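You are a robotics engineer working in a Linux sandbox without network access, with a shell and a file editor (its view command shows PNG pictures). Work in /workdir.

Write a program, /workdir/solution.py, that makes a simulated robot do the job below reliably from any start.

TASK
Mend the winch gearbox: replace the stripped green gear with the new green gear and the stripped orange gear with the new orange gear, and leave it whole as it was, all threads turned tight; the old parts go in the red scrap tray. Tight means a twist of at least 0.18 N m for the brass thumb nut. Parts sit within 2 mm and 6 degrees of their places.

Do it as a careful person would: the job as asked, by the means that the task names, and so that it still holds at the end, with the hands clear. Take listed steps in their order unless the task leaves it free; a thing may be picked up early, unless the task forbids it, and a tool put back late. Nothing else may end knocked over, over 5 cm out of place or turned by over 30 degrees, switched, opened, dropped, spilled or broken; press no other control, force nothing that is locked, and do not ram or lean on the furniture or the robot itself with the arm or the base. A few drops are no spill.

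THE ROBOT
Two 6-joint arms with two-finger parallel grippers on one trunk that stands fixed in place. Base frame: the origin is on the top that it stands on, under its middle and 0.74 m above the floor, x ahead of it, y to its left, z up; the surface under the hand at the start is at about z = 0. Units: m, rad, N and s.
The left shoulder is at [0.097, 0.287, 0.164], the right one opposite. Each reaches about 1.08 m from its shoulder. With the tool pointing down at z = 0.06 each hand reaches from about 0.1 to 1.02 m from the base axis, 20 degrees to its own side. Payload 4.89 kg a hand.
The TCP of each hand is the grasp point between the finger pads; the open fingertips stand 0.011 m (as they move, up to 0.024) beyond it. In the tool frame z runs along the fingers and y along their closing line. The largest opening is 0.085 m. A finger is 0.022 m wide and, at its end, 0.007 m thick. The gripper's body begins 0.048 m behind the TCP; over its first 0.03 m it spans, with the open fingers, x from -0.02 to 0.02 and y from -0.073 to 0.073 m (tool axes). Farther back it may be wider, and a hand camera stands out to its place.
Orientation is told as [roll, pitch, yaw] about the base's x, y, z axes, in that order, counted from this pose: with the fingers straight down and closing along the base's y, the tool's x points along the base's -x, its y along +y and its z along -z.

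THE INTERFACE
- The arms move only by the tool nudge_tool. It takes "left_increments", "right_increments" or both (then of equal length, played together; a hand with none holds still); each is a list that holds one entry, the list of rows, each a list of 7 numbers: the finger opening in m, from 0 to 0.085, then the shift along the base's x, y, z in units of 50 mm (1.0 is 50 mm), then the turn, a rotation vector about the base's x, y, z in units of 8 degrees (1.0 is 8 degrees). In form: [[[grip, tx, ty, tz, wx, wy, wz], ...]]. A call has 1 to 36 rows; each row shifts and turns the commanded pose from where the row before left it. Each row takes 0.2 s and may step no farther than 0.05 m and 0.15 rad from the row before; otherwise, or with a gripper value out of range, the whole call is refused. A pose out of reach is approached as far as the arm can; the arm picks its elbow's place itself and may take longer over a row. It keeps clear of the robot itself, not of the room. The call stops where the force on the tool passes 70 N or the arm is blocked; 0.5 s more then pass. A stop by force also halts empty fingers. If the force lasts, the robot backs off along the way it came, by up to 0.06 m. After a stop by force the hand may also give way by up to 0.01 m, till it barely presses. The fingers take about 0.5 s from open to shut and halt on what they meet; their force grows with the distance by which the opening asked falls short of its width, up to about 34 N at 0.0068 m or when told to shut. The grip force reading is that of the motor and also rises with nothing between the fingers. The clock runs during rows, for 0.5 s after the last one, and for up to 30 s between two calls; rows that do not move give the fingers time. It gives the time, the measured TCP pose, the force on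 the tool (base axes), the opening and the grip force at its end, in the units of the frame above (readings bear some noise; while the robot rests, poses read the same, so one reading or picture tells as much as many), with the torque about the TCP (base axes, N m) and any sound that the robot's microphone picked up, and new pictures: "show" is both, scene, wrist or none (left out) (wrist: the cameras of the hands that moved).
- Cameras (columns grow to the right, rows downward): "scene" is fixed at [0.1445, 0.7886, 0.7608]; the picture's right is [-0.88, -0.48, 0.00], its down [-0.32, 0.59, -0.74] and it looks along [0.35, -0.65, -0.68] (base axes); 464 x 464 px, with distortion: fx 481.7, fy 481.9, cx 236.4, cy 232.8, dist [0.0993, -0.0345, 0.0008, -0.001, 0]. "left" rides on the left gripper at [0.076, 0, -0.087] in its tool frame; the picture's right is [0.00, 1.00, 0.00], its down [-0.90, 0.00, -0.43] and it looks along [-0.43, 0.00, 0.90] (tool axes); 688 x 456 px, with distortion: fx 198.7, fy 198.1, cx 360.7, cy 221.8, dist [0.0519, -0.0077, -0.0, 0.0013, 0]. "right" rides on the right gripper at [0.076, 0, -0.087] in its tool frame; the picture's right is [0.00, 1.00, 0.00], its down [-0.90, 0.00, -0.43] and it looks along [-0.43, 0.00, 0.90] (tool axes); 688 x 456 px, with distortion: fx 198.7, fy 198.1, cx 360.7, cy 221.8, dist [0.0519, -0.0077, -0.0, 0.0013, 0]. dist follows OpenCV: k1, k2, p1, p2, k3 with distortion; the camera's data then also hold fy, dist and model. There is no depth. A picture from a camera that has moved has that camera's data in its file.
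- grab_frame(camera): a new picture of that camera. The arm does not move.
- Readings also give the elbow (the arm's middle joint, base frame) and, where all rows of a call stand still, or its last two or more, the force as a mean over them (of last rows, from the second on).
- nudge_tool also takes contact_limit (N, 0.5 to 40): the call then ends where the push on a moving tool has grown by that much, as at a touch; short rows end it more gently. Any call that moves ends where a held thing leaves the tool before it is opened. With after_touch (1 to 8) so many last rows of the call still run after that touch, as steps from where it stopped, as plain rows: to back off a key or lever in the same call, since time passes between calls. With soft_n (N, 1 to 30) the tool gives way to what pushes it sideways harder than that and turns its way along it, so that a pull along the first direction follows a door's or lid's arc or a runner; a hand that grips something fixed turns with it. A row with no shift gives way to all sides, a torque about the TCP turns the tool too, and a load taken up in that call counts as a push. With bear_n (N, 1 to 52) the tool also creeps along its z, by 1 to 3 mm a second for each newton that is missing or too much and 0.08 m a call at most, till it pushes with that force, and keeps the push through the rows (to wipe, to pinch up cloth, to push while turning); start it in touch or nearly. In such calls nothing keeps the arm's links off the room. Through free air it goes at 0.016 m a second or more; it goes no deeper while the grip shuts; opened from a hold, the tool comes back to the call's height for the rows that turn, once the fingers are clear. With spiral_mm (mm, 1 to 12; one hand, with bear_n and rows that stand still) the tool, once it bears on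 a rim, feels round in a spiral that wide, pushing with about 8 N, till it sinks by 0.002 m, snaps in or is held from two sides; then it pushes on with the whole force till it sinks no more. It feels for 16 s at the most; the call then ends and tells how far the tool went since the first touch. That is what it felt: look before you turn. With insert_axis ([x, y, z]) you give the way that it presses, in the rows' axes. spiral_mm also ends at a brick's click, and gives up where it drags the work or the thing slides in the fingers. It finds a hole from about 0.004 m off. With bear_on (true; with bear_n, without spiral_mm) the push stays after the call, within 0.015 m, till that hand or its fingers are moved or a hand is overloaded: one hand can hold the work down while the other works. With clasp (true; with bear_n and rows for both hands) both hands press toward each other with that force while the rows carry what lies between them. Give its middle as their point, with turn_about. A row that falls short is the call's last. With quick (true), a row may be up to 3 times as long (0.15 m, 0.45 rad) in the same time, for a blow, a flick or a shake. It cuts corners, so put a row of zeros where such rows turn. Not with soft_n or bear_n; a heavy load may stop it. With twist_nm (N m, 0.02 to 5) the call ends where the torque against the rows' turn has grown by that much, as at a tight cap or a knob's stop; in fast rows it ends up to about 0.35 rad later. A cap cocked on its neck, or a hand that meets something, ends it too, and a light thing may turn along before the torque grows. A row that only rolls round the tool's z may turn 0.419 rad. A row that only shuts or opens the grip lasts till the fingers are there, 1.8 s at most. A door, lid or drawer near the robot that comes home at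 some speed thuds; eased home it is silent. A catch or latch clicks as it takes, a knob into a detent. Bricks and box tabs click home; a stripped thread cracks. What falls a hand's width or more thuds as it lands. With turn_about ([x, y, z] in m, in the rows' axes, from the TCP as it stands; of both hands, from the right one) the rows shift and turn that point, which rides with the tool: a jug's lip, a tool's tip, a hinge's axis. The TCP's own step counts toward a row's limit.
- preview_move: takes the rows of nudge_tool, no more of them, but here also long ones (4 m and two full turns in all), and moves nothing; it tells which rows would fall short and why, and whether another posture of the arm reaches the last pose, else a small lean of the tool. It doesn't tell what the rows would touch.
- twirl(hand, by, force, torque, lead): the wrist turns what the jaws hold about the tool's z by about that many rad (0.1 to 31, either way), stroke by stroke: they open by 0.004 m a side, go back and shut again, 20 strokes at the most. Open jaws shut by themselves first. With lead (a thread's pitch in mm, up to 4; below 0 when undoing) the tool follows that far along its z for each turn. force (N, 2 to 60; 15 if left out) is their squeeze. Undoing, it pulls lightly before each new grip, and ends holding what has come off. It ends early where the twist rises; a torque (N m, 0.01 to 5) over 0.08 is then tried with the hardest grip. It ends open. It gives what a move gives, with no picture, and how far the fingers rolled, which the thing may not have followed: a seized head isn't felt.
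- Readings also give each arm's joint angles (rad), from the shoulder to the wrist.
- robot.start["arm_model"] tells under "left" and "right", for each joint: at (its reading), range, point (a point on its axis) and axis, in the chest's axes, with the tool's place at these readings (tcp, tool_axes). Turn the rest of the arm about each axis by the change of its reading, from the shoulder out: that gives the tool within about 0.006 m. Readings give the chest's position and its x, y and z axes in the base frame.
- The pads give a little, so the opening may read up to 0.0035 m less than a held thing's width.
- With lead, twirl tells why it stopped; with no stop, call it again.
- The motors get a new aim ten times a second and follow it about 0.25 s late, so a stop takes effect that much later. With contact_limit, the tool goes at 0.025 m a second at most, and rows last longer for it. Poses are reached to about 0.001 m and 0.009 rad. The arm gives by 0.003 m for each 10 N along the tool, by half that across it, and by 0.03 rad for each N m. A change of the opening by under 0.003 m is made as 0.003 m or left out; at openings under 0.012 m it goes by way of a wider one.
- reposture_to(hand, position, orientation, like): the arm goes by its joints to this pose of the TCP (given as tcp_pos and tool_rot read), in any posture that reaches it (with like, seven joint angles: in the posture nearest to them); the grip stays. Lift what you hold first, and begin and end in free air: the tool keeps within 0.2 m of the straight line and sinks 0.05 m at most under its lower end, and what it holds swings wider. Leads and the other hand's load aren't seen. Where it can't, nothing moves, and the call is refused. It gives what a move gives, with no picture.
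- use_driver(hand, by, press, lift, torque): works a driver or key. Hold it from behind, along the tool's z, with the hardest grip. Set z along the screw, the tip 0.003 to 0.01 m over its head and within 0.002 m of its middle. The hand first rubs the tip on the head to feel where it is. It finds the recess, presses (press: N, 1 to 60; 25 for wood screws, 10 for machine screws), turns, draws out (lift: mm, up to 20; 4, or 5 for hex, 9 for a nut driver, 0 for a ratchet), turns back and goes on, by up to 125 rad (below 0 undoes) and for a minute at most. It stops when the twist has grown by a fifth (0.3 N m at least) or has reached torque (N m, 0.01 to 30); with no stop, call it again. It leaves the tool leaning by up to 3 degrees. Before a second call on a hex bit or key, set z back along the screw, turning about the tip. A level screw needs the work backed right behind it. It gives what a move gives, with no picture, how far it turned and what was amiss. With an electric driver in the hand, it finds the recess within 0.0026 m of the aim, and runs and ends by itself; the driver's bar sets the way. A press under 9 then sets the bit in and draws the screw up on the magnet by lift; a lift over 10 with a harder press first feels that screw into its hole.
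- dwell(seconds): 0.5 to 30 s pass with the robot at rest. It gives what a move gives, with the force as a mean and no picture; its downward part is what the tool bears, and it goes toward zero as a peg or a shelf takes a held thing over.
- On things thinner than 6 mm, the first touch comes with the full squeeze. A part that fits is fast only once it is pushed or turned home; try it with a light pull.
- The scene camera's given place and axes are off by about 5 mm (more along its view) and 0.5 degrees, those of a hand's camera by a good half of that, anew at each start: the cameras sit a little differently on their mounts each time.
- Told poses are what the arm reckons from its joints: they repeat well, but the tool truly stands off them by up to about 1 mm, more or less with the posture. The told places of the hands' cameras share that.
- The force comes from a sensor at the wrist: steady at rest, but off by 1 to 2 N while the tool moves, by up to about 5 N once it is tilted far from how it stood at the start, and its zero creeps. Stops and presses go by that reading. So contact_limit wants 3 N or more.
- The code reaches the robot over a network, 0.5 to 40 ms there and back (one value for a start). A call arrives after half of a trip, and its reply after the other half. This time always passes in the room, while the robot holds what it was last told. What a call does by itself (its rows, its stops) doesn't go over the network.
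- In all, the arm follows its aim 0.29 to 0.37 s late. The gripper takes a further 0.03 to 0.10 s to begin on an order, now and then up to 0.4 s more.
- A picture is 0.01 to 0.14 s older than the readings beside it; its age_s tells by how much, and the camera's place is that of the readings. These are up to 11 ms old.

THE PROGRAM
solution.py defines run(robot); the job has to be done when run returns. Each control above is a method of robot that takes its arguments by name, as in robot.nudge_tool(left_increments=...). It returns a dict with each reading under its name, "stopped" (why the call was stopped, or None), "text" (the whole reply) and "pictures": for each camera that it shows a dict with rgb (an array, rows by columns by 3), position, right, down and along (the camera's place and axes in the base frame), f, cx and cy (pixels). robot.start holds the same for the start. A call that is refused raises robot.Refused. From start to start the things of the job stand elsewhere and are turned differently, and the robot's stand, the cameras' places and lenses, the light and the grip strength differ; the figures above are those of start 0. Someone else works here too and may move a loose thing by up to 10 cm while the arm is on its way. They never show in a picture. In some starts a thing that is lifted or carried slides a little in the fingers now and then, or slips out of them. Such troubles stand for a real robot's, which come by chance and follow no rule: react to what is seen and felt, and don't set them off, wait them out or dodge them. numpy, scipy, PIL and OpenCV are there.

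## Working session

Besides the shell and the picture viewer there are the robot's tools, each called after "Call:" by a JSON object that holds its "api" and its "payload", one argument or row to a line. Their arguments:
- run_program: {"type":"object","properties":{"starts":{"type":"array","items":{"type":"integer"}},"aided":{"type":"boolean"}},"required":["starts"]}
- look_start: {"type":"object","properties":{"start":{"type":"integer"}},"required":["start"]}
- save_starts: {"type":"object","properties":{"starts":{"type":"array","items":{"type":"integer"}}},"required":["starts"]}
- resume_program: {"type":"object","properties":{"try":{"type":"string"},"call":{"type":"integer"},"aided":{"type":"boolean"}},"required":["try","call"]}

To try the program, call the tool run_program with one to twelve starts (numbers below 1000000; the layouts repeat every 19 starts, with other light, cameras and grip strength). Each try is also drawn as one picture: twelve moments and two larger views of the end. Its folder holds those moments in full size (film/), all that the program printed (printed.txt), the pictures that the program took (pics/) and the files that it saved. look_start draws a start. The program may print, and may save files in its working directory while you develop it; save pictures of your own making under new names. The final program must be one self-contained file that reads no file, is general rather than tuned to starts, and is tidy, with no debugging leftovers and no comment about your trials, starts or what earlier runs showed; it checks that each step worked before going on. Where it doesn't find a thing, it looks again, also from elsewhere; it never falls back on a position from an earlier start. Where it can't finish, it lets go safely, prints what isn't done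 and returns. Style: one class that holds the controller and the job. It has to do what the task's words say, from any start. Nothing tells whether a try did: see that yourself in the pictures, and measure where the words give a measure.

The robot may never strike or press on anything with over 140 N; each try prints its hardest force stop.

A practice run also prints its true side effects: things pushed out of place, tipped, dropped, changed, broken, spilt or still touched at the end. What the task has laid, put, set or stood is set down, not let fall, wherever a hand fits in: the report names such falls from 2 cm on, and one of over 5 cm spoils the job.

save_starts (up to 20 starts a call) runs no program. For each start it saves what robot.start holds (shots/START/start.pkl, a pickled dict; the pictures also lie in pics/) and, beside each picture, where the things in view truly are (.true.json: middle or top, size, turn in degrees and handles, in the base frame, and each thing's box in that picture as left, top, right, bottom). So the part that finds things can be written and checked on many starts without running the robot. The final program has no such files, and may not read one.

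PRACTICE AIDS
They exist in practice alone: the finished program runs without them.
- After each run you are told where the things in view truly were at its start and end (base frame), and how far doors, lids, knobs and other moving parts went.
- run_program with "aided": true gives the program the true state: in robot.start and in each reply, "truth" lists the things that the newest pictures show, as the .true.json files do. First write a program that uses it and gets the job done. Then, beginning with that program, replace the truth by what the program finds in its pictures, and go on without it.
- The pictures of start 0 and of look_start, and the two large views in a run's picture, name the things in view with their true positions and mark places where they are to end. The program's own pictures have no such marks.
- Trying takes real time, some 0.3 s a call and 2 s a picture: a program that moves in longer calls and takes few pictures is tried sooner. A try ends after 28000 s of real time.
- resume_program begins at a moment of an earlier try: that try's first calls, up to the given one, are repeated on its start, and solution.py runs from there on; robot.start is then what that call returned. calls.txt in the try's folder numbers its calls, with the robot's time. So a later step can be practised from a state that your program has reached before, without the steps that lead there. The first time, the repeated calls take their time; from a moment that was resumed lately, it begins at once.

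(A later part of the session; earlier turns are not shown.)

```bash
cd /workdir; wc -l dev/main.py; cat dev/build.sh; sed -n 1,420p dev/main.py
```

```text
1195 dev/main.py
#!/bin/sh
cd /workdir
if [ "$1" = final ]; then cp dev/main.py solution.py; else cat dev/main.py dev/rec.py > solution.py; fi
"""Mends the winch gearbox: takes it apart, scraps the stripped gears, fits the new ones and builds it up again.

The left hand does the job by its own camera, which it first calibrates on the gearbox. The right hand only
fetches parts that lie too close to the left arm's foot.

A pose is [x, y, z, tilt about x, tilt about y, spin]. A part's origin is the middle of its underside. A hand's
x points away from its camera, its y along the closing line and its z up the fingers. The gearbox's origin is on
the table under the middle of the bar, with x toward the motor's end.

InterruptedError means that a step went wrong and may be tried again, RuntimeError that the job cannot go on.
"""
from copy import copy
from types import SimpleNamespace

import cv2
import numpy as np
from scipy.optimize import differential_evolution, least_squares
from scipy.spatial.transform import Rotation


def frame(pose):
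    """The 4x4 matrix of a pose."""
    matrix = np.eye(4)
    matrix[:3, :3] = (Rotation.from_rotvec([pose[3], pose[4], 0]) * Rotation.from_rotvec([0, 0, pose[5]])).as_matrix()
    matrix[:3, 3] = pose[:3]
    return matrix


def pose_of(matrix):
    """The pose of a 4x4 matrix."""
    x, y, z = matrix[:3, 2]
    heading = np.arctan2(x, -y)
    tilt = np.arctan2(np.hypot(x, y), z) * np.array([np.cos(heading), np.sin(heading), 0])
    level = Rotation.from_rotvec(-tilt).as_matrix() @ matrix[:3, :3]
    return np.r_[matrix[:3, 3], tilt[:2], np.arctan2(level[1, 0], level[0, 0])]


def at(x=0.0, y=0.0, z=0.0, spin=0.0):
    """An upright pose, or a change of pose."""
    return np.array([x, y, z, 0.0, 0.0, spin])


def apply(matrix, points):
    return np.asarray(points) @ matrix[:3, :3].T + matrix[:3, 3]


def distance(a, b):
    """The distance between two poses or points, seen from above."""
    return np.hypot(a[0] - b[0], a[1] - b[1])


def tilt(pose):
    return np.hypot(pose[3], pose[4])


def angle_between(a, b):
    """The most that it takes to turn one pose into another."""
    return tilt(a - b) + abs(a[5] - b[5])


def grid(xs, ys, z=0.0):
    return np.stack(np.broadcast_arrays(np.asarray(xs)[:, None], np.asarray(ys), z), -1)


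def rings(*profile):
    """Points on the circles of a round body, each given by its radius and height."""
    return np.array([[*radius * way, z] for radius, z in profile for way in COMPASS])


def extent(points):
    """How far the points reach in each direction of the compass."""
    return np.max(points[:, :2] @ COMPASS.T, 0)


def edge(corners, tint, count, wall=0.0):
    """Outline rows (point, outward normal, height of the wall below, tint) along a line with the face on its left."""
    corners = np.asarray(corners, float)
    lengths = np.r_[0, np.cumsum(np.linalg.norm(np.diff(corners, axis=0), axis=1))]
    along = (np.arange(count) + 0.5) / count * lengths[-1]
    points = np.column_stack([np.interp(along, lengths, corners[:, k]) for k in range(3)])
    normals = np.cross(np.diff(corners, axis=0)[np.searchsorted(lengths, along) - 1], [0, 0, 1])
    normals /= np.linalg.norm(normals, axis=1, keepdims=True)
    return np.column_stack([points, normals, np.full(count, wall), np.tile(tint, (count, 1))])


def circle(x, y, z, radius, tint, count, wall=0.0):
    reach = radius / np.cos(np.pi / count)
    corners = [[x + reach * np.cos(a), y + reach * np.sin(a), z] for a in np.linspace(0, 2 * np.pi, count + 1)]
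    return edge(corners, tint, count, wall)


def rectangle(x0, x1, y0, y1, z, tint, count, wall=0.0):
    return edge([[x0, y0, z], [x1, y0, z], [x1, y1, z], [x0, y1, z], [x0, y0, z]], tint, count, wall)


def gear_outline(tint, height):
    tooth = [(-0.334, 0.0214), (-0.142, 0.0253), (0.142, 0.0253), (0.334, 0.0214)]
    corners = [[r * np.cos((k + share) * TOOTH_ANGLE), r * np.sin((k + share) * TOOTH_ANGLE), 0.008]
               for k in range(24) for share, r in tooth]
    return np.vstack([edge(corners + corners[:1], tint, 240), circle(0, 0, height, 0.0033, -tint, 12)])


# The robot.
SIDES = {"left": 1, "right": -1}
FEET = {"left": np.array([0.06, 0.42]), "right": np.array([0.06, -0.42])}
STANDS = [(at(), (0.06, 0.055), 0.15), *((at(*foot), (0.07, 0.07), 0.15) for foot in FEET.values())]
FOOT_ROOM, WALL_ROOM, REACH = 0.275, 0.11, 0.97
WRIST, WRIST_OFFSET = [[0, 0, 0], [0, 0, 0.27]], 0.134
WIDE_OPEN = 0.085
LEANS, SIDE_LEAN = np.radians([-36, 54]), np.radians(45)
LOOKOUTS = [at(0.33, 0.0, 0.42), at(0.30, 0.15, 0.42, -0.8), at(0.30, -0.15, 0.42, 0.8), at(0.42, 0.0, 0.42),
            at(0.30, -0.20, 0.42, -1.6), at(0.40, 0.25, 0.42, 1.6)]
WORK_RADIUS = 0.55
PART_LEVEL = 0.008
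TABLE = grid(np.arange(0.03, 0.8, 0.002), np.arange(-0.7, 0.7, 0.002), PART_LEVEL)
COMPASS = np.array([[np.cos(angle), np.sin(angle)] for angle in np.radians(np.arange(0, 360, 15))])

# Tints weigh red, green and blue so that a face comes out brighter than what lies around it.
LIGHT = np.array([1.0, 1.0, 1.0]) / 3
DARK = np.array([-1.0, 0.0, 0.0])
RED = np.array([0.7, -0.7, 0.0])
GREEN = np.array([-0.72, 1.0, -0.28])
ORANGE = np.array([1.0, -0.5, -0.5])
BLUE = np.array([-0.6, -0.3, 0.6])
BRASS = np.array([0.0, 1.0, -1.0])

# The ranges of log(red / green), log(blue / green) and, where it matters, log(green), counted from the table's colour.
COLOURS = {
    "wood": ((-0.12, 0.12), (-0.16, 0.16)),
    "green": ((-9.0, -0.38), (-9.0, 0.25)),
    "orange": ((0.22, 1.0), (-9.0, -0.18)),
    "blue": ((-9.0, -0.35), (0.62, 9.0)),
    "brass": ((-0.15, 0.18), (-9.0, -0.16)),
    "black": ((-9.0, 9.0), (-9.0, 9.0), (-9.0, -0.5)),
    "steel": ((-0.33, -0.045), (0.15, 0.55), (-0.6, 9.0)),
}

# The gearbox and its parts.
TOOTH_ANGLE = 2 * np.pi / 24
STUD, GREEN_SHAFT, ORANGE_SHAFT, BLUE_SHAFT = 0.0893, 0.0231, -0.0131, -0.0493
PLATE_MIDDLE = at(y=0.012)
PLATE = np.vstack([rectangle(-0.1172, 0.1172, -0.0398, 0.0637, 0.008, DARK, 120, 0.008)]
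                  + [circle(x, y, 0.0094, 0.004, LIGHT, 8) for x in (-0.1074, 0.1074) for y in (-0.03, 0.054)])
CLOSED_GEARBOX = np.vstack(
    [PLATE]
    + [circle(x, 0, 0.086, 0.0122, BRASS, 28, 0.0101) for x in (-STUD, STUD)]
    + [circle(x, 0, 0.086, 0.0032, -LIGHT, 10) for x in (-STUD, STUD)]
    + [edge([[-s * 0.075, -s * 0.0149, 0.0706], [s * 0.075, -s * 0.0149, 0.0706]], -BRASS, 24, 0.0046) for s in (-1, 1)])
NUT = np.vstack([circle(0, 0, 0.015, 0.0122, BRASS, 36, 0.0101), circle(0, 0, 0.015, 0.0032, -LIGHT, 16)])
BAR = np.vstack([rectangle(-0.1033, 0.1033, -0.0149, 0.0149, 0.0045, -BRASS, 90, 0.0045),
                 rectangle(0.0325, 0.0631, -0.006, 0.006, 0.02, DARK, 20, 0.015)]
                + [circle(x, 0, 0.0045, 0.0036, BRASS - LIGHT, 10)
                   for x in (-STUD, BLUE_SHAFT, ORANGE_SHAFT, GREEN_SHAFT, STUD)])
BAR_HALF = np.array([0.1033, 0.015, 0.00225])
BAR_SIDES = {1: grid(np.linspace(-0.1, 0.1, 21), [0]).reshape(-1, 3),
             2: grid(np.linspace(-0.1, 0.1, 21), np.linspace(-0.012, 0.012, 5)).reshape(-1, 3)}
HANDLE = grid([0.04, 0.048, 0.056], [0], 0.012)
BLOCKS = [(PLATE_MIDDLE, (0.118, 0.052), 0.01), (at(0.0595, 0.022), (0.014, 0.035), 0.04), (at(), (0.096, 0.007), 0.085)]
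MOTOR = np.array([[x, y, z] for x in (0.048, 0.071) for y in (-0.012, 0.034) for z in (0.008, 0.028)])
FLAT_SLACK, LEANING_SLACK = at(0.003, 0.003, 0, 0.05), np.array([0.003, 0.003, 0.002, 0.1, 0.1, 0.05])
THREAD_TOP = 0.077
STROKE = np.radians(84)
STROKE_RISE = 0.001 * STROKE / (2 * np.pi)
ENOUGH_TWIST, WANTED_TWIST = 0.20, 0.25

# The scrap tray, and the leaflet that leans back from its origin, the middle of its lower edge.
TRAY_HALF, TRAY_RIM, TRAY_FLOOR = np.array([0.085, 0.06]), 0.03, 0.004
TRAY = rectangle(-TRAY_HALF[0], TRAY_HALF[0], -TRAY_HALF[1], TRAY_HALF[1], TRAY_RIM, RED, 48, TRAY_RIM)
LEAFLET_HALF, LEAFLET_TOP, LEAFLET_LEAN = 0.21, 0.265, 0.51
LEAFLET = edge([[z * LEAFLET_LEAN, s * LEAFLET_HALF, z] for s, z in ((1, 0.1), (1, 0), (-1, 0), (-1, 0.1))], -BRASS, 36)


def new_part(name, kind, colour, outline, body, width, hold, seat, pin_top, sound=True):
    """body holds points of its hull, width and hold the opening and the hand's pose on it, seat its place in the gearbox."""
    return SimpleNamespace(name=name, kind=kind, colour=colour, outline=outline, body=body, half=body[:, :2].max(0),
                           width=width, hold=hold, seat=seat, pin_top=pin_top, sound=sound, pose=None, grasp=None)


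def new_gear(name, colour, sound=True):
    tint, height, width, hold, shaft, foot = {
        "green": (GREEN, 0.034, 0.013, 0.0425, GREEN_SHAFT, 0.031),
        "orange": (ORANGE, 0.025, 0.013, 0.0415, ORANGE_SHAFT, 0.040),
        "blue": (BLUE, 0.016, 0.029, 0.0325, BLUE_SHAFT, 0.049),
    }[colour]
    body = rings((0.0253, 0), (0.0253, 0.008), (0.0145, 0.016), (0.0065, height))
    return new_part(name, "gear", colour, gear_outline(tint, height), body, width, at(z=hold),
                    at(shaft, 0, foot, np.pi), 0.074, sound)


def new_nut(name, stud):
    body = rings((0.007, 0), (0.0122, 0.0049), (0.0122, 0.015))
    return new_part(name, "nut", "brass", NUT, body, 0.025, at(z=0.0265), at(stud, 0, 0.071, np.pi), 0.084)


def new_bar(name):
    faces = [grid(np.linspace(-0.1033, 0.1033, 14), [-0.015, 0.015], z) for z in (0, 0.0045)]
    body = np.vstack([face.reshape(-1, 3) for face in (*faces, grid([0.0325, 0.0631], [-0.006, 0.006], 0.02))])
    return new_part(name, "bar", "steel", BAR, body, 0.012, at(0.0478, 0, 0.0315), at(z=0.066), 0.084)


def finger_tip(opening):
    """The fingertips' z in the hand."""
    return -np.interp(opening, [0.025, 0.052, 0.085], [0.0237, 0.0205, 0.0107])


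def hand_body(opening, load=None):
    """Points on the hull of the fingers, the gripper, its camera and the wrist, and of what they hold."""
    tip, half = finger_tip(opening), opening / 2
    sections = [(0.011, 0, half + 0.007, tip), (0.014, half, half + 0.02, 0.01), (0.02, half, half + 0.035, 0.03),
                (0.02, 0, 0.075, 0.048), (0.03, 0, 0.06, 0.065), (0.115, 0, 0.115, 0.27)]
    sections += [(size, 0, size, z) for size, z in zip(np.linspace(0.045, 0.07, 7), np.linspace(0.08, 0.2, 7))]
    points = [(a * x, b * y, z) for x, inner, outer, z in sections for y in np.linspace(inner, outer, 4)
              for a in (-1, 0, 1) for b in (-1, 1)]
    points += [(x, y, 0.07) for x in (-0.06, -0.08, -0.1) for y in (-0.025, 0, 0.025)]
    return np.vstack([points, apply(frame(load.grasp), load.body)]) if load else np.array(points)


class GearboxMender:
    def __init__(self, robot):
        self.robot, self.reading = robot, robot.start
        self.hand = self.aim = self.grip = self.held = None
        self.cameras, self.overview, self.wall = {}, None, np.inf
        self.gearbox = self.tray = self.leaflet = None
        self.taken_spots, self.taken_slots, self.failed_grips = [], [], []
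        self.nuts = [new_nut("the first nut", STUD), new_nut("the second nut", -STUD)]
        self.bar = new_bar("the bearing bar")
        self.blue = new_gear("the blue gear", "blue")
        self.old_gears = [new_gear(f"the stripped {colour} gear", colour, sound=False) for colour in ("orange", "green")]
        self.new_gears = [new_gear(f"the new {colour} gear", colour) for colour in ("green", "orange")]
        self.parts = [*self.nuts, self.bar, self.blue, *self.old_gears, *self.new_gears]

    # ---- Moving the working hand ----

    def read(self, name):
        return np.asarray(self.reading[f"{self.hand}_{name}"])

    def unwound(self, pose):
        """The same pose of the hand, with its spin counted within the wrist's range."""
        x, y = pose[:2] - FEET[self.hand]
        middle = np.arctan2(y, x) + SIDES[self.hand] * np.arcsin(min(WRIST_OFFSET / np.hypot(x, y), 1))
        return np.r_[pose[:5], middle + (pose[5] - middle + np.pi) % (2 * np.pi) - np.pi]

    def tool(self):
        """The hand's measured pose."""
        matrix = frame(at(*self.read("tcp_pos")))
        matrix[:3, :3] = Rotation.from_euler("xyz", self.read("tool_rot")).as_matrix()
        return self.unwound(pose_of(matrix))

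    def rows(self, waypoints, step, turn):
        """The increments that lead from the present aim through (pose, opening) waypoints."""
        rows, here = [], self.aim
        for pose, grip in waypoints:
            count = int(max(np.linalg.norm((pose - here)[:3]) / step, angle_between(pose, here) / turn)) + 1
            frames = [frame(between) for between in np.linspace(here, pose, count + 1)]
            for a, b in zip(frames, frames[1:]):
                turned = Rotation.from_matrix(b[:3, :3] @ a[:3, :3].T).as_rotvec(degrees=True)
                rows.append(np.r_[grip, (b[:3, 3] - a[:3, 3]) / 0.05, turned / 8].tolist())
            here = pose
        return rows

    def play(self, waypoints, step=0.04, turn=0.13, **options):
        """Goes through (pose, opening) waypoints and tells whether the move was stopped."""
        rows = self.rows(waypoints, step, turn)
        for first in range(0, len(rows), 36):
            self.reading = self.robot.nudge_tool(**{f"{self.hand}_increments": [rows[first:first + 36]]}, **options)
            if self.reading["stopped"]:
                break
        stopped = self.reading["stopped"] or ""
        goal, self.grip = waypoints[-1]
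        miss = self.tool() - goal
        if stopped or "bear_n" in options or np.linalg.norm(miss[:3]) > 0.003 or np.linalg.norm(miss[3:]) > 0.03:
            self.aim = goal + miss
        elif self.held or self.read("grasp_force") < 5:
            self.aim = goal + 0.4 * miss
        else:
            self.aim = goal
        if self.held and ("left the tool" in stopped or self.read("opening") < self.held.width / 2):
            part, self.held = self.held, None
            part.pose = None
            raise InterruptedError(f"{part.name} slipped out of the fingers")
        return bool(stopped)

    def move(self, *poses, **options):
        return self.play([(pose, self.grip) for pose in poses], **options)

        self.play([(self.aim, opening)])

    def touch(self, rise, force=5):
        """Goes straight up or down, slowly, and tells whether that met resistance."""
        return self.move(self.aim + at(z=rise), step=0.003, contact_limit=force)

    def take_hand(self, hand):
        self.hand = hand
        self.aim, self.grip = self.tool(), WIDE_OPEN

    def swing(self):
        """The way of the working arm round its own foot, from beside the work to where it is out of the other's way."""
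        angles = SIDES[self.hand] * np.radians([0, 35, 70, 105, 140])
        return [at(*FEET[self.hand] + 0.36 * np.array([np.cos(angle), np.sin(angle)]), z, angle)
                for angle, z in zip(angles, np.linspace(0.42, 0.6, len(angles)))]

    def change_to(self, hand):
        """Swings the working arm away and the other one in."""
        self.travel(self.swing()[0], WIDE_OPEN)
        blocked = self.move(*self.swing()[1:])
        self.take_hand(hand)
        if blocked or self.move(*self.swing()[-2::-1]):
            raise RuntimeError("an arm is blocked")
        if hand not in self.cameras:
            self.calibrate(self.first_look(), PLATE)

    # ---- Keeping clear of things ----

    def ground(self, points, margin, without=None):
        """The height of what is known to stand within a margin of each point."""
        blocks = [(frame(part.pose), part.half, apply(frame(part.pose), part.body)[:, 2].max())
                  for part in self.parts if part.pose is not None and part is not self.held and part is not without]
        blocks += [(frame(middle), half, top) for middle, half, top in STANDS]
        if self.gearbox is not None:
            blocks += [(self.gearbox @ frame(middle), half, top) for middle, half, top in BLOCKS]
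        if self.tray is not None:
            blocks.append((frame(self.tray), TRAY_HALF, TRAY_RIM))
        heights = np.zeros(points.shape[:-1])
        for matrix, half, top in blocks:
            inside = np.all(np.abs(apply(np.linalg.inv(matrix), points)[..., :2]) < np.add(half, margin), -1)
            heights = np.maximum(heights, inside * top)
        if self.leaflet is not None:
            local = apply(np.linalg.inv(self.leaflet), points)
            face = np.clip((local[..., 0] + margin) / LEAFLET_LEAN, 0, LEAFLET_TOP)
            heights = np.maximum(heights, (np.abs(local[..., 1]) < LEAFLET_HALF + margin) * face)
        return heights

    def clearance(self, pose, opening, margin, load=None, without=None):
        """How far the hand at a pose, with its load, stays above the things below it."""
        points = apply(frame(pose), hand_body(opening, load))
        return np.min(points[:, 2] - self.ground(points, margin, without))

    def route(self, goal, opening):
        """Poses that lead to the goal round the arm's foot and over all that stands in the way."""
        count = int(max(distance(self.aim, goal) / 0.025, angle_between(self.aim, goal) / 0.12)) + 2
        path = np.linspace(self.aim, goal, count)
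        outward = path[1:-1, :2] - FEET[self.hand]
        path[1:-1, :2] += outward * np.maximum(FOOT_ROOM / np.linalg.norm(outward, axis=1, keepdims=True) - 1, 0)
        if distance(self.aim, goal) > 0.005 or count > 2:
            if self.held:
                path[1:-1, 2] = path[:, 2].min()
            width = self.held.width if self.held else opening
            lowest = path[:, 2] + [0.015 - self.clearance(pose, width, 0.015, self.held) for pose in path]
            slope = 0.025 * np.abs(np.subtract.outer(np.arange(count), np.arange(count)))
            path[:, 2] = np.max(np.maximum(path[:, 2], lowest) - slope, axis=1)
        return [np.r_[self.aim[:2], path[0, 2], self.aim[3:]], *path[1:], goal]

    def travel(self, goal, opening=None):
        goal = self.unwound(goal)
        opening = self.grip if opening is None else opening
        first, *rest = self.route(goal, opening)
        waypoints = [(first, self.grip)] + [(pose, opening) for pose in rest]
        stopped = self.play(waypoints, step=0.02 if self.held else 0.04)
        if stopped or np.linalg.norm((self.tool() - goal)[:3]) > 0.01:
            raise InterruptedError("the hand did not get to where it was sent")

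    def reachable(self, goal):
        """Whether the arm gets to the goal; a leaning hand brings the forearm low, so it may not reach out as far."""
        if (not FOOT_ROOM < distance(goal, FEET[self.hand]) < REACH - 0.35 * tilt(goal)
                or apply(frame(goal), WRIST)[:, 0].max() > self.wall - WALL_ROOM):
            return False
        goal = self.unwound(goal)
        way = self.route(goal + at(z=0.04), self.grip)
        rows = self.rows([(pose, self.grip) for pose in way[::len(way) // 30 + 1] + [goal]], 1.0, 1.0)
        return "every row is in reach" in self.robot.preview_move(**{f"{self.hand}_increments": [rows]})

    # ---- Seeing ----

    def look(self):
        """A picture of the working hand's camera, its colours counted from the table's."""
        self.move(self.aim)
        picture = self.robot.grab_frame(camera=self.hand)["pictures"][self.hand]
        view = SimpleNamespace(rgb=cv2.GaussianBlur(picture["rgb"].astype(np.float32), (0, 0), 0.6), lens=picture,
                               hand=frame(self.tool()), opening=self.read("opening"), camera=self.cameras.get(self.hand))
        if view.camera is None:
            told = frame(at(*picture["position"]))
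            axes = np.column_stack([picture["right"], picture["down"], picture["along"]])
            told[:3, :3] = Rotation.from_matrix(axes).as_matrix()
            view.camera = self.cameras[self.hand] = SimpleNamespace(mount=np.linalg.inv(view.hand) @ told)
            view.camera.white = np.median(self.sample(view, self.project(view, TABLE[30:200:4, 150:550:4])), axis=(0, 1))
        view.rgb /= view.camera.white
        return view

    @staticmethod
    def project(view, points, mount=None):
        camera = view.hand @ (view.camera.mount if mount is None else mount)
        local = (points - camera[:3, 3]) @ camera[:3, :3]
        depth = np.maximum(local[..., 2], 1e-3)
        x, y = local[..., 0] / depth, local[..., 1] / depth
        r2 = np.minimum(x * x + y * y, 6.0)
        k1, k2, p1, p2, k3 = view.lens["dist"]
        radial = 1 + r2 * (k1 + r2 * (k2 + r2 * k3))
        u = x * radial + 2 * p1 * x * y + p2 * (r2 + 2 * x * x)
        v = y * radial + p1 * (r2 + 2 * y * y) + 2 * p2 * x * y
        return np.stack([view.lens["f"] * u + view.lens["cx"], view.lens["fy"] * v + view.lens["cy"]], -1)

    @staticmethod
    def sample(view, pixels):
        return cv2.remap(view.rgb, pixels.astype(np.float32), None, cv2.INTER_LINEAR, borderMode=cv2.BORDER_REPLICATE)

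    def visible(self, view, points):
        """Which points lie inside the picture and not behind the gripper."""
        pixels = self.project(view, points)
        seen = np.all((pixels > 3) & (pixels < np.array(view.rgb.shape[1::-1]) - 4), -1)
        eye = view.camera.mount[:3, 3]
        ray = apply(np.linalg.inv(view.hand), points) - eye
        for side in (-0.012, 0.012):
            share = (side - eye[0]) / np.maximum(ray[..., 0], 1e-6)
            y = np.abs(eye[1] + share * ray[..., 1]) - view.opening / 2
            z = eye[2] + share * ray[..., 2] - finger_tip(view.opening)
            finger = (z > -0.002) & (y > -0.001) & (y < 0.012 + 1.1 * z)
            seen &= (share > 1) | ~(finger | (z > 0.055))
        return seen
```

```bash
cd /workdir; sed -n 420,820p dev/main.py
```

```text
    def shows(self, view, points, colour):
        """Which points of a grid are seen in a colour."""
        red, green, blue = np.moveaxis(np.log(self.sample(view, self.project(view, points)) + 0.04), -1, 0)
        seen = self.visible(view, points)
        for ratio, (low, high) in zip((red - green, blue - green, green), COLOURS[colour]):
            seen &= (low < ratio) & (ratio < high)
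        return seen

    def may_show(self, view, points, part):
        """Which points of a grid have the part's colour and lie neither at the wall nor behind the white leaflet."""
        margin = 0.012 if part.colour == "steel" else -0.003
        eye, ends = (apply(np.linalg.inv(self.leaflet), where) for where in (self.eye(view), points))
        before, behind = eye @ [-1, 0, LEAFLET_LEAN], ends @ [1, 0, -LEAFLET_LEAN] + margin
        across = eye[1] + (ends[..., 1] - eye[1]) * max(before, 0) / (abs(before) + np.abs(behind))
        hidden = (behind > 0) & (np.abs(across) < LEAFLET_HALF + 0.01 + margin)
        return self.shows(view, points, part.colour) & ~hidden & (points[..., 0] < self.wall - 0.01)

    @staticmethod
    def eye(view):
        return apply(view.hand, view.camera.mount[:3, 3])

    def shadow(self, view, points):
        """The x and y at which points appear on the level of the loose parts."""
        eye = self.eye(view)
        return eye[:2] + (points[..., :2] - eye[:2]) * (eye[2] - PART_LEVEL) / (eye[2] - points[..., 2:])

    def patches(self, view, points, part):
        """The patches of a grid that may be the part, by colour and size, and that no known thing explains."""
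        mask = self.may_show(view, points, part)
        hulls = [apply(frame(other.pose), other.body) for other in self.parts
                 if other is not part and other.colour == part.colour and other.pose is not None]
        for hull in hulls + [apply(self.gearbox, MOTOR)] * (part.colour == "brass"):
            mask[mask] = np.any(points[mask, :2] @ COMPASS.T > extent(self.shadow(view, hull)) + 0.002, 1)
        mask = cv2.morphologyEx(mask.astype(np.uint8), cv2.MORPH_CLOSE, np.ones((3, 3)))
        _, labels, stats, _ = cv2.connectedComponentsWithStats(mask)
        step = distance(points[0, 0], points[0, 1])
        shares = stats[:, cv2.CC_STAT_AREA] * step ** 2 / (np.pi * part.half.prod())
        lengths = np.hypot(stats[:, cv2.CC_STAT_WIDTH], stats[:, cv2.CC_STAT_HEIGHT]) * step
        return [SimpleNamespace(share=share, middle=points[labels == label].mean(0), extent=extent(points[labels == label]))
                for label, share in enumerate(shares) if label and (share > 0.3 or lengths[label] > 0.15)]

    def silhouette(self, view, outline, matrix):
        """The outline's points in its own frame, moved to the foot of every wall that faces the camera."""
        eye = apply(np.linalg.inv(matrix), self.eye(view))
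        facing = np.sum((eye - outline[:, :3]) * outline[:, 3:6], 1) > 0
        return outline[:, :3] - np.outer(facing * outline[:, 6], [0, 0, 1])

    def scan(self, view, outline, poses, reach, step, parent=np.eye(4)):
        """Shifts the outline about each pose; gives the best share of it that lies on edges of its tint, and where."""
        axes = [np.arange(-int(r / step), int(r / step) + 1) * step for r in reach]
        shifts = np.stack(np.meshgrid(*axes), -1).reshape(-1, 3)
        best = (-np.inf, None)
        for pose in poses:
            matrix = parent @ frame(pose)
            points = apply(matrix, self.silhouette(view, outline, matrix)) + (shifts @ parent[:3, :3].T)[:, None]
            across = step * outline[:, 3:6] @ matrix[:3, :3].T
            inside, outside = (self.sample(view, self.project(view, points + side * across)) for side in (-1, 1))
            votes = np.clip(np.sum((inside - outside) * outline[:, 7:], -1) / 0.15, -1, 1)
            seen = self.visible(view, points)
            scores = np.sum(votes * seen, 1) / np.maximum(seen.sum(1), 0.4 * len(outline))
            if scores.max() > best[0]:
                best = (scores.max(), pose + at(*shifts[scores.argmax()]))
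        return best

    def edges(self, view, outline, matrix, reach):
        """The outline's points that have an edge of their tint within some pixels, with its normal and its place."""
        local = self.silhouette(view, outline, matrix)
        points = apply(matrix, local)
        pixels = self.project(view, points)
        outward = outline[:, 3:6] @ matrix[:3, :3].T
        along = self.project(view, points + 1e-4 * np.cross(matrix[:3, 2], outward)) - pixels
        normals = along[:, ::-1] * [1, -1] / np.linalg.norm(along, axis=1, keepdims=True)
        normals *= np.sign(np.sum(normals * (self.project(view, points + 1e-4 * outward) - pixels), 1))[:, None]
        offsets = np.arange(-reach - 1, reach + 1.01, 0.5)
        profile = self.sample(view, pixels[:, None] + offsets[:, None] * normals[:, None])
        drop = profile[:, :-2] - profile[:, 2:]
        strength = np.linalg.norm(drop, axis=2)
        left, middle, right = strength[:, :-2], strength[:, 1:-1], strength[:, 2:]
        tinted = np.sum(drop[:, 1:-1] * outline[:, None, 7:], 2) > 0.008
        usable = (middle > left) & (middle >= right) & (middle > 0.03) & tinted
        offsets = offsets[2:-2] + 0.25 * (right - left) / np.maximum(2 * middle - left - right, 1e-9)
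        merit = usable * np.sqrt(middle) * np.exp(-0.5 * (offsets / reach) ** 2)
        rows, best = np.arange(len(points)), merit.argmax(1)
        keep = usable[rows, best] & self.visible(view, points)
        return local[keep], normals[keep], (pixels + offsets[rows, best, None] * normals)[keep]

    def fit(self, views, outline, pose, slack, parent=np.eye(4), mount_slack=np.zeros(6), reaches=(3, 2, 1.5)):
        """Draws the outline onto the views' edges; gives the share of it that matches them, and its pose.

        The slacks tell how far the pose and the camera's mount may be off; a mount with slack is corrected too.
        """
        camera, slack = views[0].camera, np.r_[slack, mount_slack]
        free, first_mount = slack > 0, camera.mount

        def unpack(values):
            change = np.zeros(12)
            change[free] = values * slack[free]
            return pose + change[:6], first_mount @ frame(change[6:])

        def misses(values):
            tried, mount = unpack(values)
            matrix = parent @ frame(tried)
            return np.concatenate([np.sum((self.project(view, apply(matrix, local), mount) - pixels) * normals, 1)
                                   for view, (local, normals, pixels) in zip(views, found)] + [values / 2])

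        values, fitted = np.zeros(free.sum()), pose
        for reach in reaches:
            found = [self.edges(view, outline, parent @ frame(fitted), reach) for view in views]
            values = least_squares(misses, values, loss="cauchy", f_scale=reach / 4, max_nfev=15).x
            fitted, camera.mount = unpack(values)
        seen = sum(self.visible(view, apply(parent @ frame(fitted), outline[:, :3])).sum() for view in views)
        return np.sum(np.abs(misses(values)[:-len(values)]) < 0.6) / max(seen, len(outline) / 4), fitted

    def fit_body(self, views, part, place):
        """Turns a round part until it covers the patches of its colour; gives the share that agrees, and its pose."""
        around = grid(*(middle + np.arange(-0.15, 0.15, 0.001) for middle in place[:2]), PART_LEVEL)
        found = [(view, patches) for view in views if (patches := self.patches(view, around, part))]
        if len(found) < 2:
            return 0.0, None
        steps = np.arange(-0.04, 0.041, 0.005)
        middles = np.vstack([grid(*np.add.outer(place[:2], steps), z).reshape(-1, 3) for z in np.arange(0.01, 0.1, 0.01)])
        gaps = [np.linalg.norm([self.shadow(view, middles) - patch.middle[:2] for patch in patches], axis=2)
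                for view, patches in found]
        nearest = np.argmin(sum(np.minimum(gap.min(0), 0.03) for gap in gaps))
        found = [(view, patches[gap[:, nearest].argmin()]) for (view, patches), gap in zip(found, gaps)]

        def matrix(values, lean):
            return frame([*middles[nearest] + values[:3], *lean, 0]) @ frame([0, 0, 0, *values[3:5], 0]) @ frame(at(z=-0.008))

        def misses(values, lean):
            """In millimetres; the last value is the width of the patches' pale fringe."""
            points = apply(matrix(values, lean), part.body)
            sunk = np.full(8 * len(found), min(points[:, 2].min(), 0))
            sides = [extent(self.shadow(view, points)) - values[5] - patch.extent for view, patch in found]
            return 1000 * np.concatenate([*sides, sunk, values[5:]])

        fits = []
        for lean in [angle * way for angle in np.radians([10, 60, 120, 170]) for way in COMPASS[::4]]:
            fit = least_squares(misses, np.zeros(6), args=(lean,), loss="cauchy", x_scale="jac", max_nfev=30)
            points = apply(matrix(fit.x, lean), part.body)
            floating = max(points[:, 2].min() - self.ground(points.mean(0), 0.003, without=part) - 0.001, 0)
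            cost = fit.cost / len(fit.fun) + 200 * floating
            fits.append((cost, np.mean(np.abs(fit.fun[:len(found) * len(COMPASS)]) < 1.5), pose_of(matrix(fit.x, lean))))
        return min(fits, key=lambda fit: fit[0])[1:]

    def fit_bar(self, views, bar, place):
        """Turns the bar until it covers the most steel in the views; gives how much that is, and its pose."""
        around = grid(*(middle + np.arange(-0.25, 0.25, 0.001) for middle in place[:2]), PART_LEVEL)
        misses = [self.visible(view, around) & ~self.shows(view, around, "steel") for view in views]
        gains = [(self.may_show(view, around, bar) - 0.5 * miss).astype(np.float32) for view, miss in zip(views, misses)]
        support = self.ground(place[:3], 0.03) + 0.003

        def loss(values):
            """For many poses of the bar's middle at once, each with its roll, pitch and yaw."""
            middles, axes = values[:3].T[:, None], Rotation.from_euler("xyz", values[3:].T).inv().as_matrix()
            lowest = middles[:, 0, 2] - np.abs(axes[..., 2]) @ BAR_HALF
            total = 20 * np.abs(lowest - np.clip(lowest, 0, support)) + np.minimum(0.07 * np.abs(np.sin(values[3])), 0.035)
            for view, gain in zip(views, gains):
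                rays = (self.eye(view) - middles) @ axes.transpose(0, 2, 1)
                rays /= np.linalg.norm(rays, axis=2, keepdims=True)
                for axis in (1, 2):
                    side = np.where(np.arange(3) == axis, np.sign(rays) * BAR_HALF, BAR_SIDES[axis])
                    cells = ((self.shadow(view, middles + side @ axes) - around[0, 0, :2]) / 0.001).astype(np.float32)
                    area = np.abs(rays[:, 0, axis]) * BAR_HALF[2] / BAR_HALF[axis]
                    total -= area * cv2.remap(gain, cells[..., 1], cells[..., 0], cv2.INTER_LINEAR).mean(1) / len(views)
            return total

        def doubt(matrix):
            """Grows where the handle would be in the table or in plain sight, and falls where it is seen."""
            black = np.array([self.shows(view, apply(matrix, HANDLE), "black").mean() for view in views])
            facing = np.array([apply(np.linalg.inv(matrix), self.eye(view))[2] > 0 for view in views])
            return np.mean(facing * (1 - black) - black) + 50 * max(-0.003 - apply(matrix, bar.body)[:, 2].min(), 0)

        bounds = [*np.add.outer(place[:2], [-0.07, 0.07]), (0, 0.06), (-1.8, 1.8), (-0.4, 0.4), (-0.2, np.pi + 0.2)]
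        best = differential_evolution(loss, bounds, strategy="randtobest1bin", maxiter=200, popsize=30, tol=0.002,
                                      recombination=0.9, seed=0, polish=False, updating="deferred", vectorized=True)
        middle = frame(at(*best.x[:3], best.x[5])) @ frame([0, 0, 0, 0, best.x[4], 0])
        ways = [middle @ frame([0, 0, 0, best.x[3] + roll, 0, spin]) @ frame(at(z=-BAR_HALF[2]))
                for roll in (0, np.pi) for spin in (0, np.pi)]
        return -best.fun, pose_of(min(ways, key=doubt))

    # ---- Finding things ----

    def look_out(self):
        """Views of the whole table, from one place after another."""
        for lookout in LOOKOUTS:
            side = SIDES[self.hand]
            self.travel(lookout * [1, side, 1, 1, 1, side], None if self.held else WIDE_OPEN)
            yield self.look()

    def look_round(self, part, place):
        """Views of a place from four sides, each from as near as is safe and shows the whole part."""
        stations = [at(-slant * z, 0, z) for slant in (0.7, 0.2) for z in (0.1, 0.15, 0.22, 0.3) if z > part.half[0]]
        for spin in np.radians([-135, -45, 45, 135]):
            poses = (pose_of(frame(at(*place[:2], 0, spin)) @ frame(station)) for station in stations)
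            pose = next((pose for pose in poses
                         if pose[0] > 0.1 and self.clearance(pose, WIDE_OPEN, 0.02) > 0.04 and self.reachable(pose)), None)
            if pose is not None:
                self.travel(pose, WIDE_OPEN)
                yield self.look()

    def first_look(self):
        """Finds the leaflet and the gearbox, and gives the view that shows them."""
        for view in self.look_out():
            if self.find_leaflet(view) and (self.gearbox is not None or self.find_gearbox(view)):
                return view
        raise RuntimeError("the gearbox and its leaflet were not found")

    def find_leaflet(self, view):
        poses = [at(0.48, spin=spin) for spin in np.radians(np.arange(-40, 41, 4))]
        score, pose = self.scan(view, LEAFLET, poses, (0.2, 0.35, 0), 0.01)
        if score > 0.5:
            self.leaflet = frame(self.fit([view], LEAFLET, pose, at(0.01, 0.01, 0, 0.05))[1])
        return self.leaflet is not None

    def find_gearbox(self, view):
        poses = [at(0.33, spin=spin) for spin in np.radians(np.arange(0, 180, 6))]
        _, middle = self.scan(view, rectangle(-0.118, 0.118, -0.052, 0.052, 0.006, DARK, 24), poses, (0.2, 0.35, 0), 0.01)
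        poses = [pose_of(frame(middle + at(spin=spin)) @ frame(-PLATE_MIDDLE))
                 for spin in np.radians(np.add.outer([0, 180], [-4, -2, 0, 2, 4])).flat]
        score, pose = self.scan(view, CLOSED_GEARBOX[::2], poses, (0.012, 0.012, 0), 0.003)
        if score > 0.65:
            self.gearbox = frame(self.fit([view], CLOSED_GEARBOX, pose, at(0.01, 0.01, 0, 0.05))[1])
        return self.gearbox is not None

    def calibrate(self, overview, outline):
        """Looks at the gearbox from all sides; corrects the camera's mount by that, and gives the gearbox's pose."""
        views, pose = [overview], pose_of(self.gearbox)
        for x, z, spin in ((0, 0.25, -90), (0.09, 0.13, 0), (-0.03, 0.13, 0), (-0.09, 0.13, 180), (0.09, 0.13, 180)):
            self.travel(pose_of(self.gearbox @ frame(at(x, 0, z, np.radians(spin)))))
            views.append(self.look())
        for count, reaches in ((2, (4, 3, 2)), (len(views), (10, 7, 5, 3, 2, 1.5))):
            quality, pose = self.fit(views[:count], outline, pose, at(0.01, 0.01, 0, 0.05),
                                     mount_slack=[0.004] * 3 + [0.005] * 3, reaches=reaches)
        if quality < 0.6:
            raise RuntimeError("the pictures of the gearbox do not agree")
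        return pose

    def find_tray(self, view):
        """Looks for the tray, near its last place if it has one."""
        if self.tray is None:
            middle, reach, spins = at(0.32), (0.22, 0.55, 0), np.arange(0, 180, 6)
        else:
            middle, reach, spins = self.tray, (0.13, 0.13, 0), np.arange(-48, 49, 6)
        score, pose = self.scan(view, TRAY, [middle + at(spin=spin) for spin in np.radians(spins)], reach, 0.008)
        if score > 0.6:
            self.tray = self.fit([view], TRAY, pose, at(0.01, 0.01, 0, 0.05), reaches=(8, 5, 3, 2))[1]
        return score > 0.6

    def seat(self, part, foot=None):
        """The part's pose on its pin: at home, or with its underside at some height."""
        pose = pose_of(self.gearbox @ frame(part.seat))
        return pose if foot is None else np.r_[pose[:2], foot, pose[3:]]

    def on_pin(self, part):
        return part.pose is not None and distance(part.pose, self.seat(part)) < 0.006

    def in_tray(self, pose):
        return bool(np.all(np.abs(apply(np.linalg.inv(frame(self.tray)), pose[:3])[:2]) < TRAY_HALF - 0.02))

    @staticmethod
    def phases(part, pose):
        """The pose with each of the turns that look different on a gear."""
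        return [pose + at(spin=k / 6 * TOOTH_ANGLE) for k in range(6 if part.kind == "gear" else 1)]

    @staticmethod
    def overturned(part, pose):
        """Whether the part leans too much for its usual grip."""
        return tilt(pose) > (0.12 if part.kind == "nut" else 0.55)

    @staticmethod
    def convincing(part, quality):
        return quality > (0.55 if part.sound else 0.35)

    def spots(self, view, part):
        """Places where the part may lie by the patches of its colour, the likeliest first."""
        patches = [patch for patch in self.patches(view, TABLE, part) if patch.share < 3.5
                   and distance(patch.middle, self.gearbox[:3, 3]) < WORK_RADIUS and self.ground(patch.middle, 0) < 0.1]
        patches.sort(key=lambda patch: abs(np.log(patch.share)) + (self.ground(patch.middle, 0, without=part) > 0))
        return (at(*patch.middle[:2]) for patch in patches[:3])

    def examine(self, part, place):
        """Looks from all sides at where the part may lie, in any position; measures it there and tells whether it does."""
        views = list(self.look_round(part, place))
        find, enough = self.fit_body, 0.45
        if part.kind == "bar":
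            find, enough = self.fit_bar, 0.22 if self.ground(place[:3], 0.03) else 0.1
        agreement, pose = find(views, part, place) if len(views) > 1 else (0.0, None)
        if agreement < enough:
            return False
        flat = at(*apply(frame(pose), part.body.mean(0) * [0, 0, 1])[:2], 0, pose[5])
        part.pose = flat if tilt(pose) < 0.1 and pose[2] < 0.002 else pose
        best = 0.0
        for guess, slack, weight in ((flat, FLAT_SLACK, 1.0), (pose, LEANING_SLACK, 0.9)):
            if not self.overturned(part, pose if part.kind == "bar" else guess):
                quality, fitted = max((self.fit(views, part.outline, start, slack, reaches=(8, 5, 3, 2, 1.5))
                                       for start in self.phases(part, guess)), key=lambda fit: fit[0])
                if self.convincing(part, quality) and weight * quality > best:
                    best, part.pose = quality, fitted
        return True

    def search(self, part):
        """Looks all over the table for a part and tells whether it is there."""
        tried = []
        for view in self.look_out():
            for pose in self.spots(view, part):
                if all(distance(pose, other) > 0.015 for other in tried) and self.examine(part, pose):
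                    return True
                tried.append(pose)
        return False

    def locate(self, part):
        """Finds a part that was lost, on its pin or anywhere else."""
        self.move(self.aim + at(z=0.05))
        if not self.measure_on_pin(part) and not self.search(part):
            self.fetch(part)

    def measure(self, view, part):
        """Measures a part that stands near its expected pose; tells whether it does."""
        poses = self.phases(part, part.pose)
        if part.kind == "bar":
            poses = [part.pose + at(spin=spin) for spin in np.radians(np.arange(-6, 7))]
        _, pose = self.scan(view, part.outline[::2], poses, (0.012, 0.012, 0), 0.001)
        quality, pose = self.fit([view], part.outline, pose, LEANING_SLACK if pose[2:5].any() else FLAT_SLACK)
        if self.convincing(part, quality):
            part.pose = pose
        return self.convincing(part, quality)

    def measure_on_pin(self, part):
        """Looks at the part's pin from above and measures how high the part sits; tells whether it is there."""
        foot = part.pin_top if part.pose is None else max(part.pose[2], part.seat[2])
        self.travel(self.holding(part, self.seat(part, foot + 0.04)), part.width + 0.018)
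        view, span = self.look(), (part.pin_top - part.seat[2]) / 2
        poses = self.phases(part, self.seat(part, part.seat[2] + span))
        _, pose = self.scan(view, part.outline[::2], poses, (0, 0, span + 0.001), 0.001)
        _, centred = self.fit([view], part.outline, pose, at(0, 0, 0.003, 0.05 * (part.kind == "gear")))
        quality, free = self.fit([view], part.outline, centred, at(0.001, 0.001, 0.003, 0.05))
        foot = (centred[2] + free[2]) / 2
        raised = foot > part.seat[2] + (0.003 if part.kind == "gear" else 0.0016)
        part.pose = self.seat(part, foot if raised else None) if self.convincing(part, quality) else None
        return part.pose is not None

    def at_home(self, part):
        return self.measure_on_pin(part) and part.pose[2] < part.seat[2] + 0.001

    def inspect(self, part):
        """Measures how the held part sits in the fingers."""
        view = self.look()
        _, pose = self.scan(view, part.outline[::2], self.phases(part, part.grasp), (0.006, 0.001, 0.006), 0.001, view.hand)
        quality, pose = self.fit([view], part.outline, pose, at(0.003, 0.003, 0.003, 0.05), view.hand)
        _, tilted = self.fit([view], part.outline, pose, [0.003, 0.003, 0.003, 0, 0.1, 0.05], view.hand)
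        if abs(tilted[4] - pose[4]) > 0.05:
            pose = tilted
        if self.convincing(part, quality):
            part.grasp = pose

    # ---- Handling parts ----

    def holding(self, part, pose, turn=0.0):
        """The hand's pose for a fresh grip on a part that has this pose."""
        return self.unwound(pose_of(frame(pose) @ frame(part.hold + at(spin=turn))))

    @staticmethod
    def squared_grasp(part):
        """The held part's frame in the hand; of a round part the spin is taken as the hand's."""
        return frame(part.grasp * [1, 1, 1, 1, 1, part.kind == "bar"])

    def carrying(self, part, pose):
        """The hand's pose that gives the held part this pose."""
        return self.unwound(pose_of(frame(pose) @ np.linalg.inv(self.squared_grasp(part))))

    def carried(self, part):
        """The held part's pose."""
        return pose_of(frame(self.tool()) @ frame(part.grasp))

    def usual_grips(self, part):
        """The hand's poses on a part that stands more or less upright."""
        if part.kind == "bar":
            return [self.holding(part, part.pose, turn) for turn in (0, np.pi)]
        turns = np.radians(sorted(range(-165, 181, 15), key=abs))
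        return [self.holding(part, np.r_[part.pose[:5], self.seat(part)[5]], turn) for turn in turns]

    def raised(self, hand, part, width):
        """The hand's pose, lifted as far as its fingers, closed to a width, need to stay off what the part lies on."""
        floor = max(apply(frame(part.pose), part.body)[:, 2].min(), 0)
        rise = floor + 0.0015 - apply(hand, hand_body(width))[:, 2].min()
        return self.unwound(pose_of(hand) + at(z=max(rise, 0)))

    def rim_grips(self, wheel):
        """The hand's poses on an overturned round part: those that can turn it the farthest first, plain ones last."""
        width = 2 * wheel.half[0]
        rim = wheel.body[np.hypot(*wheel.body.T[:2]) > wheel.half[0] - 0.001]
        middle = apply(frame(wheel.pose), rim.mean(0))
        leaning = np.arctan2(-wheel.pose[3], wheel.pose[4])
        grips = []
        for way, limit, back in ((0, LEANS[1], -LEANS[0]), (np.pi, LEANS[0], LEANS[1])):
            for turn in np.radians(sorted(range(-90, 90, 15), key=abs)):
                square = turn == 0 or np.sin(tilt(wheel.pose)) < 0.2
                for share in (1.0, 0.7, 0.4, 0.0) if square else (0.0, 0.6):
                    hand = (frame(at(*middle, leaning + way + turn)) @ frame([0, 0, 0, 0, share * limit, 0])
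```

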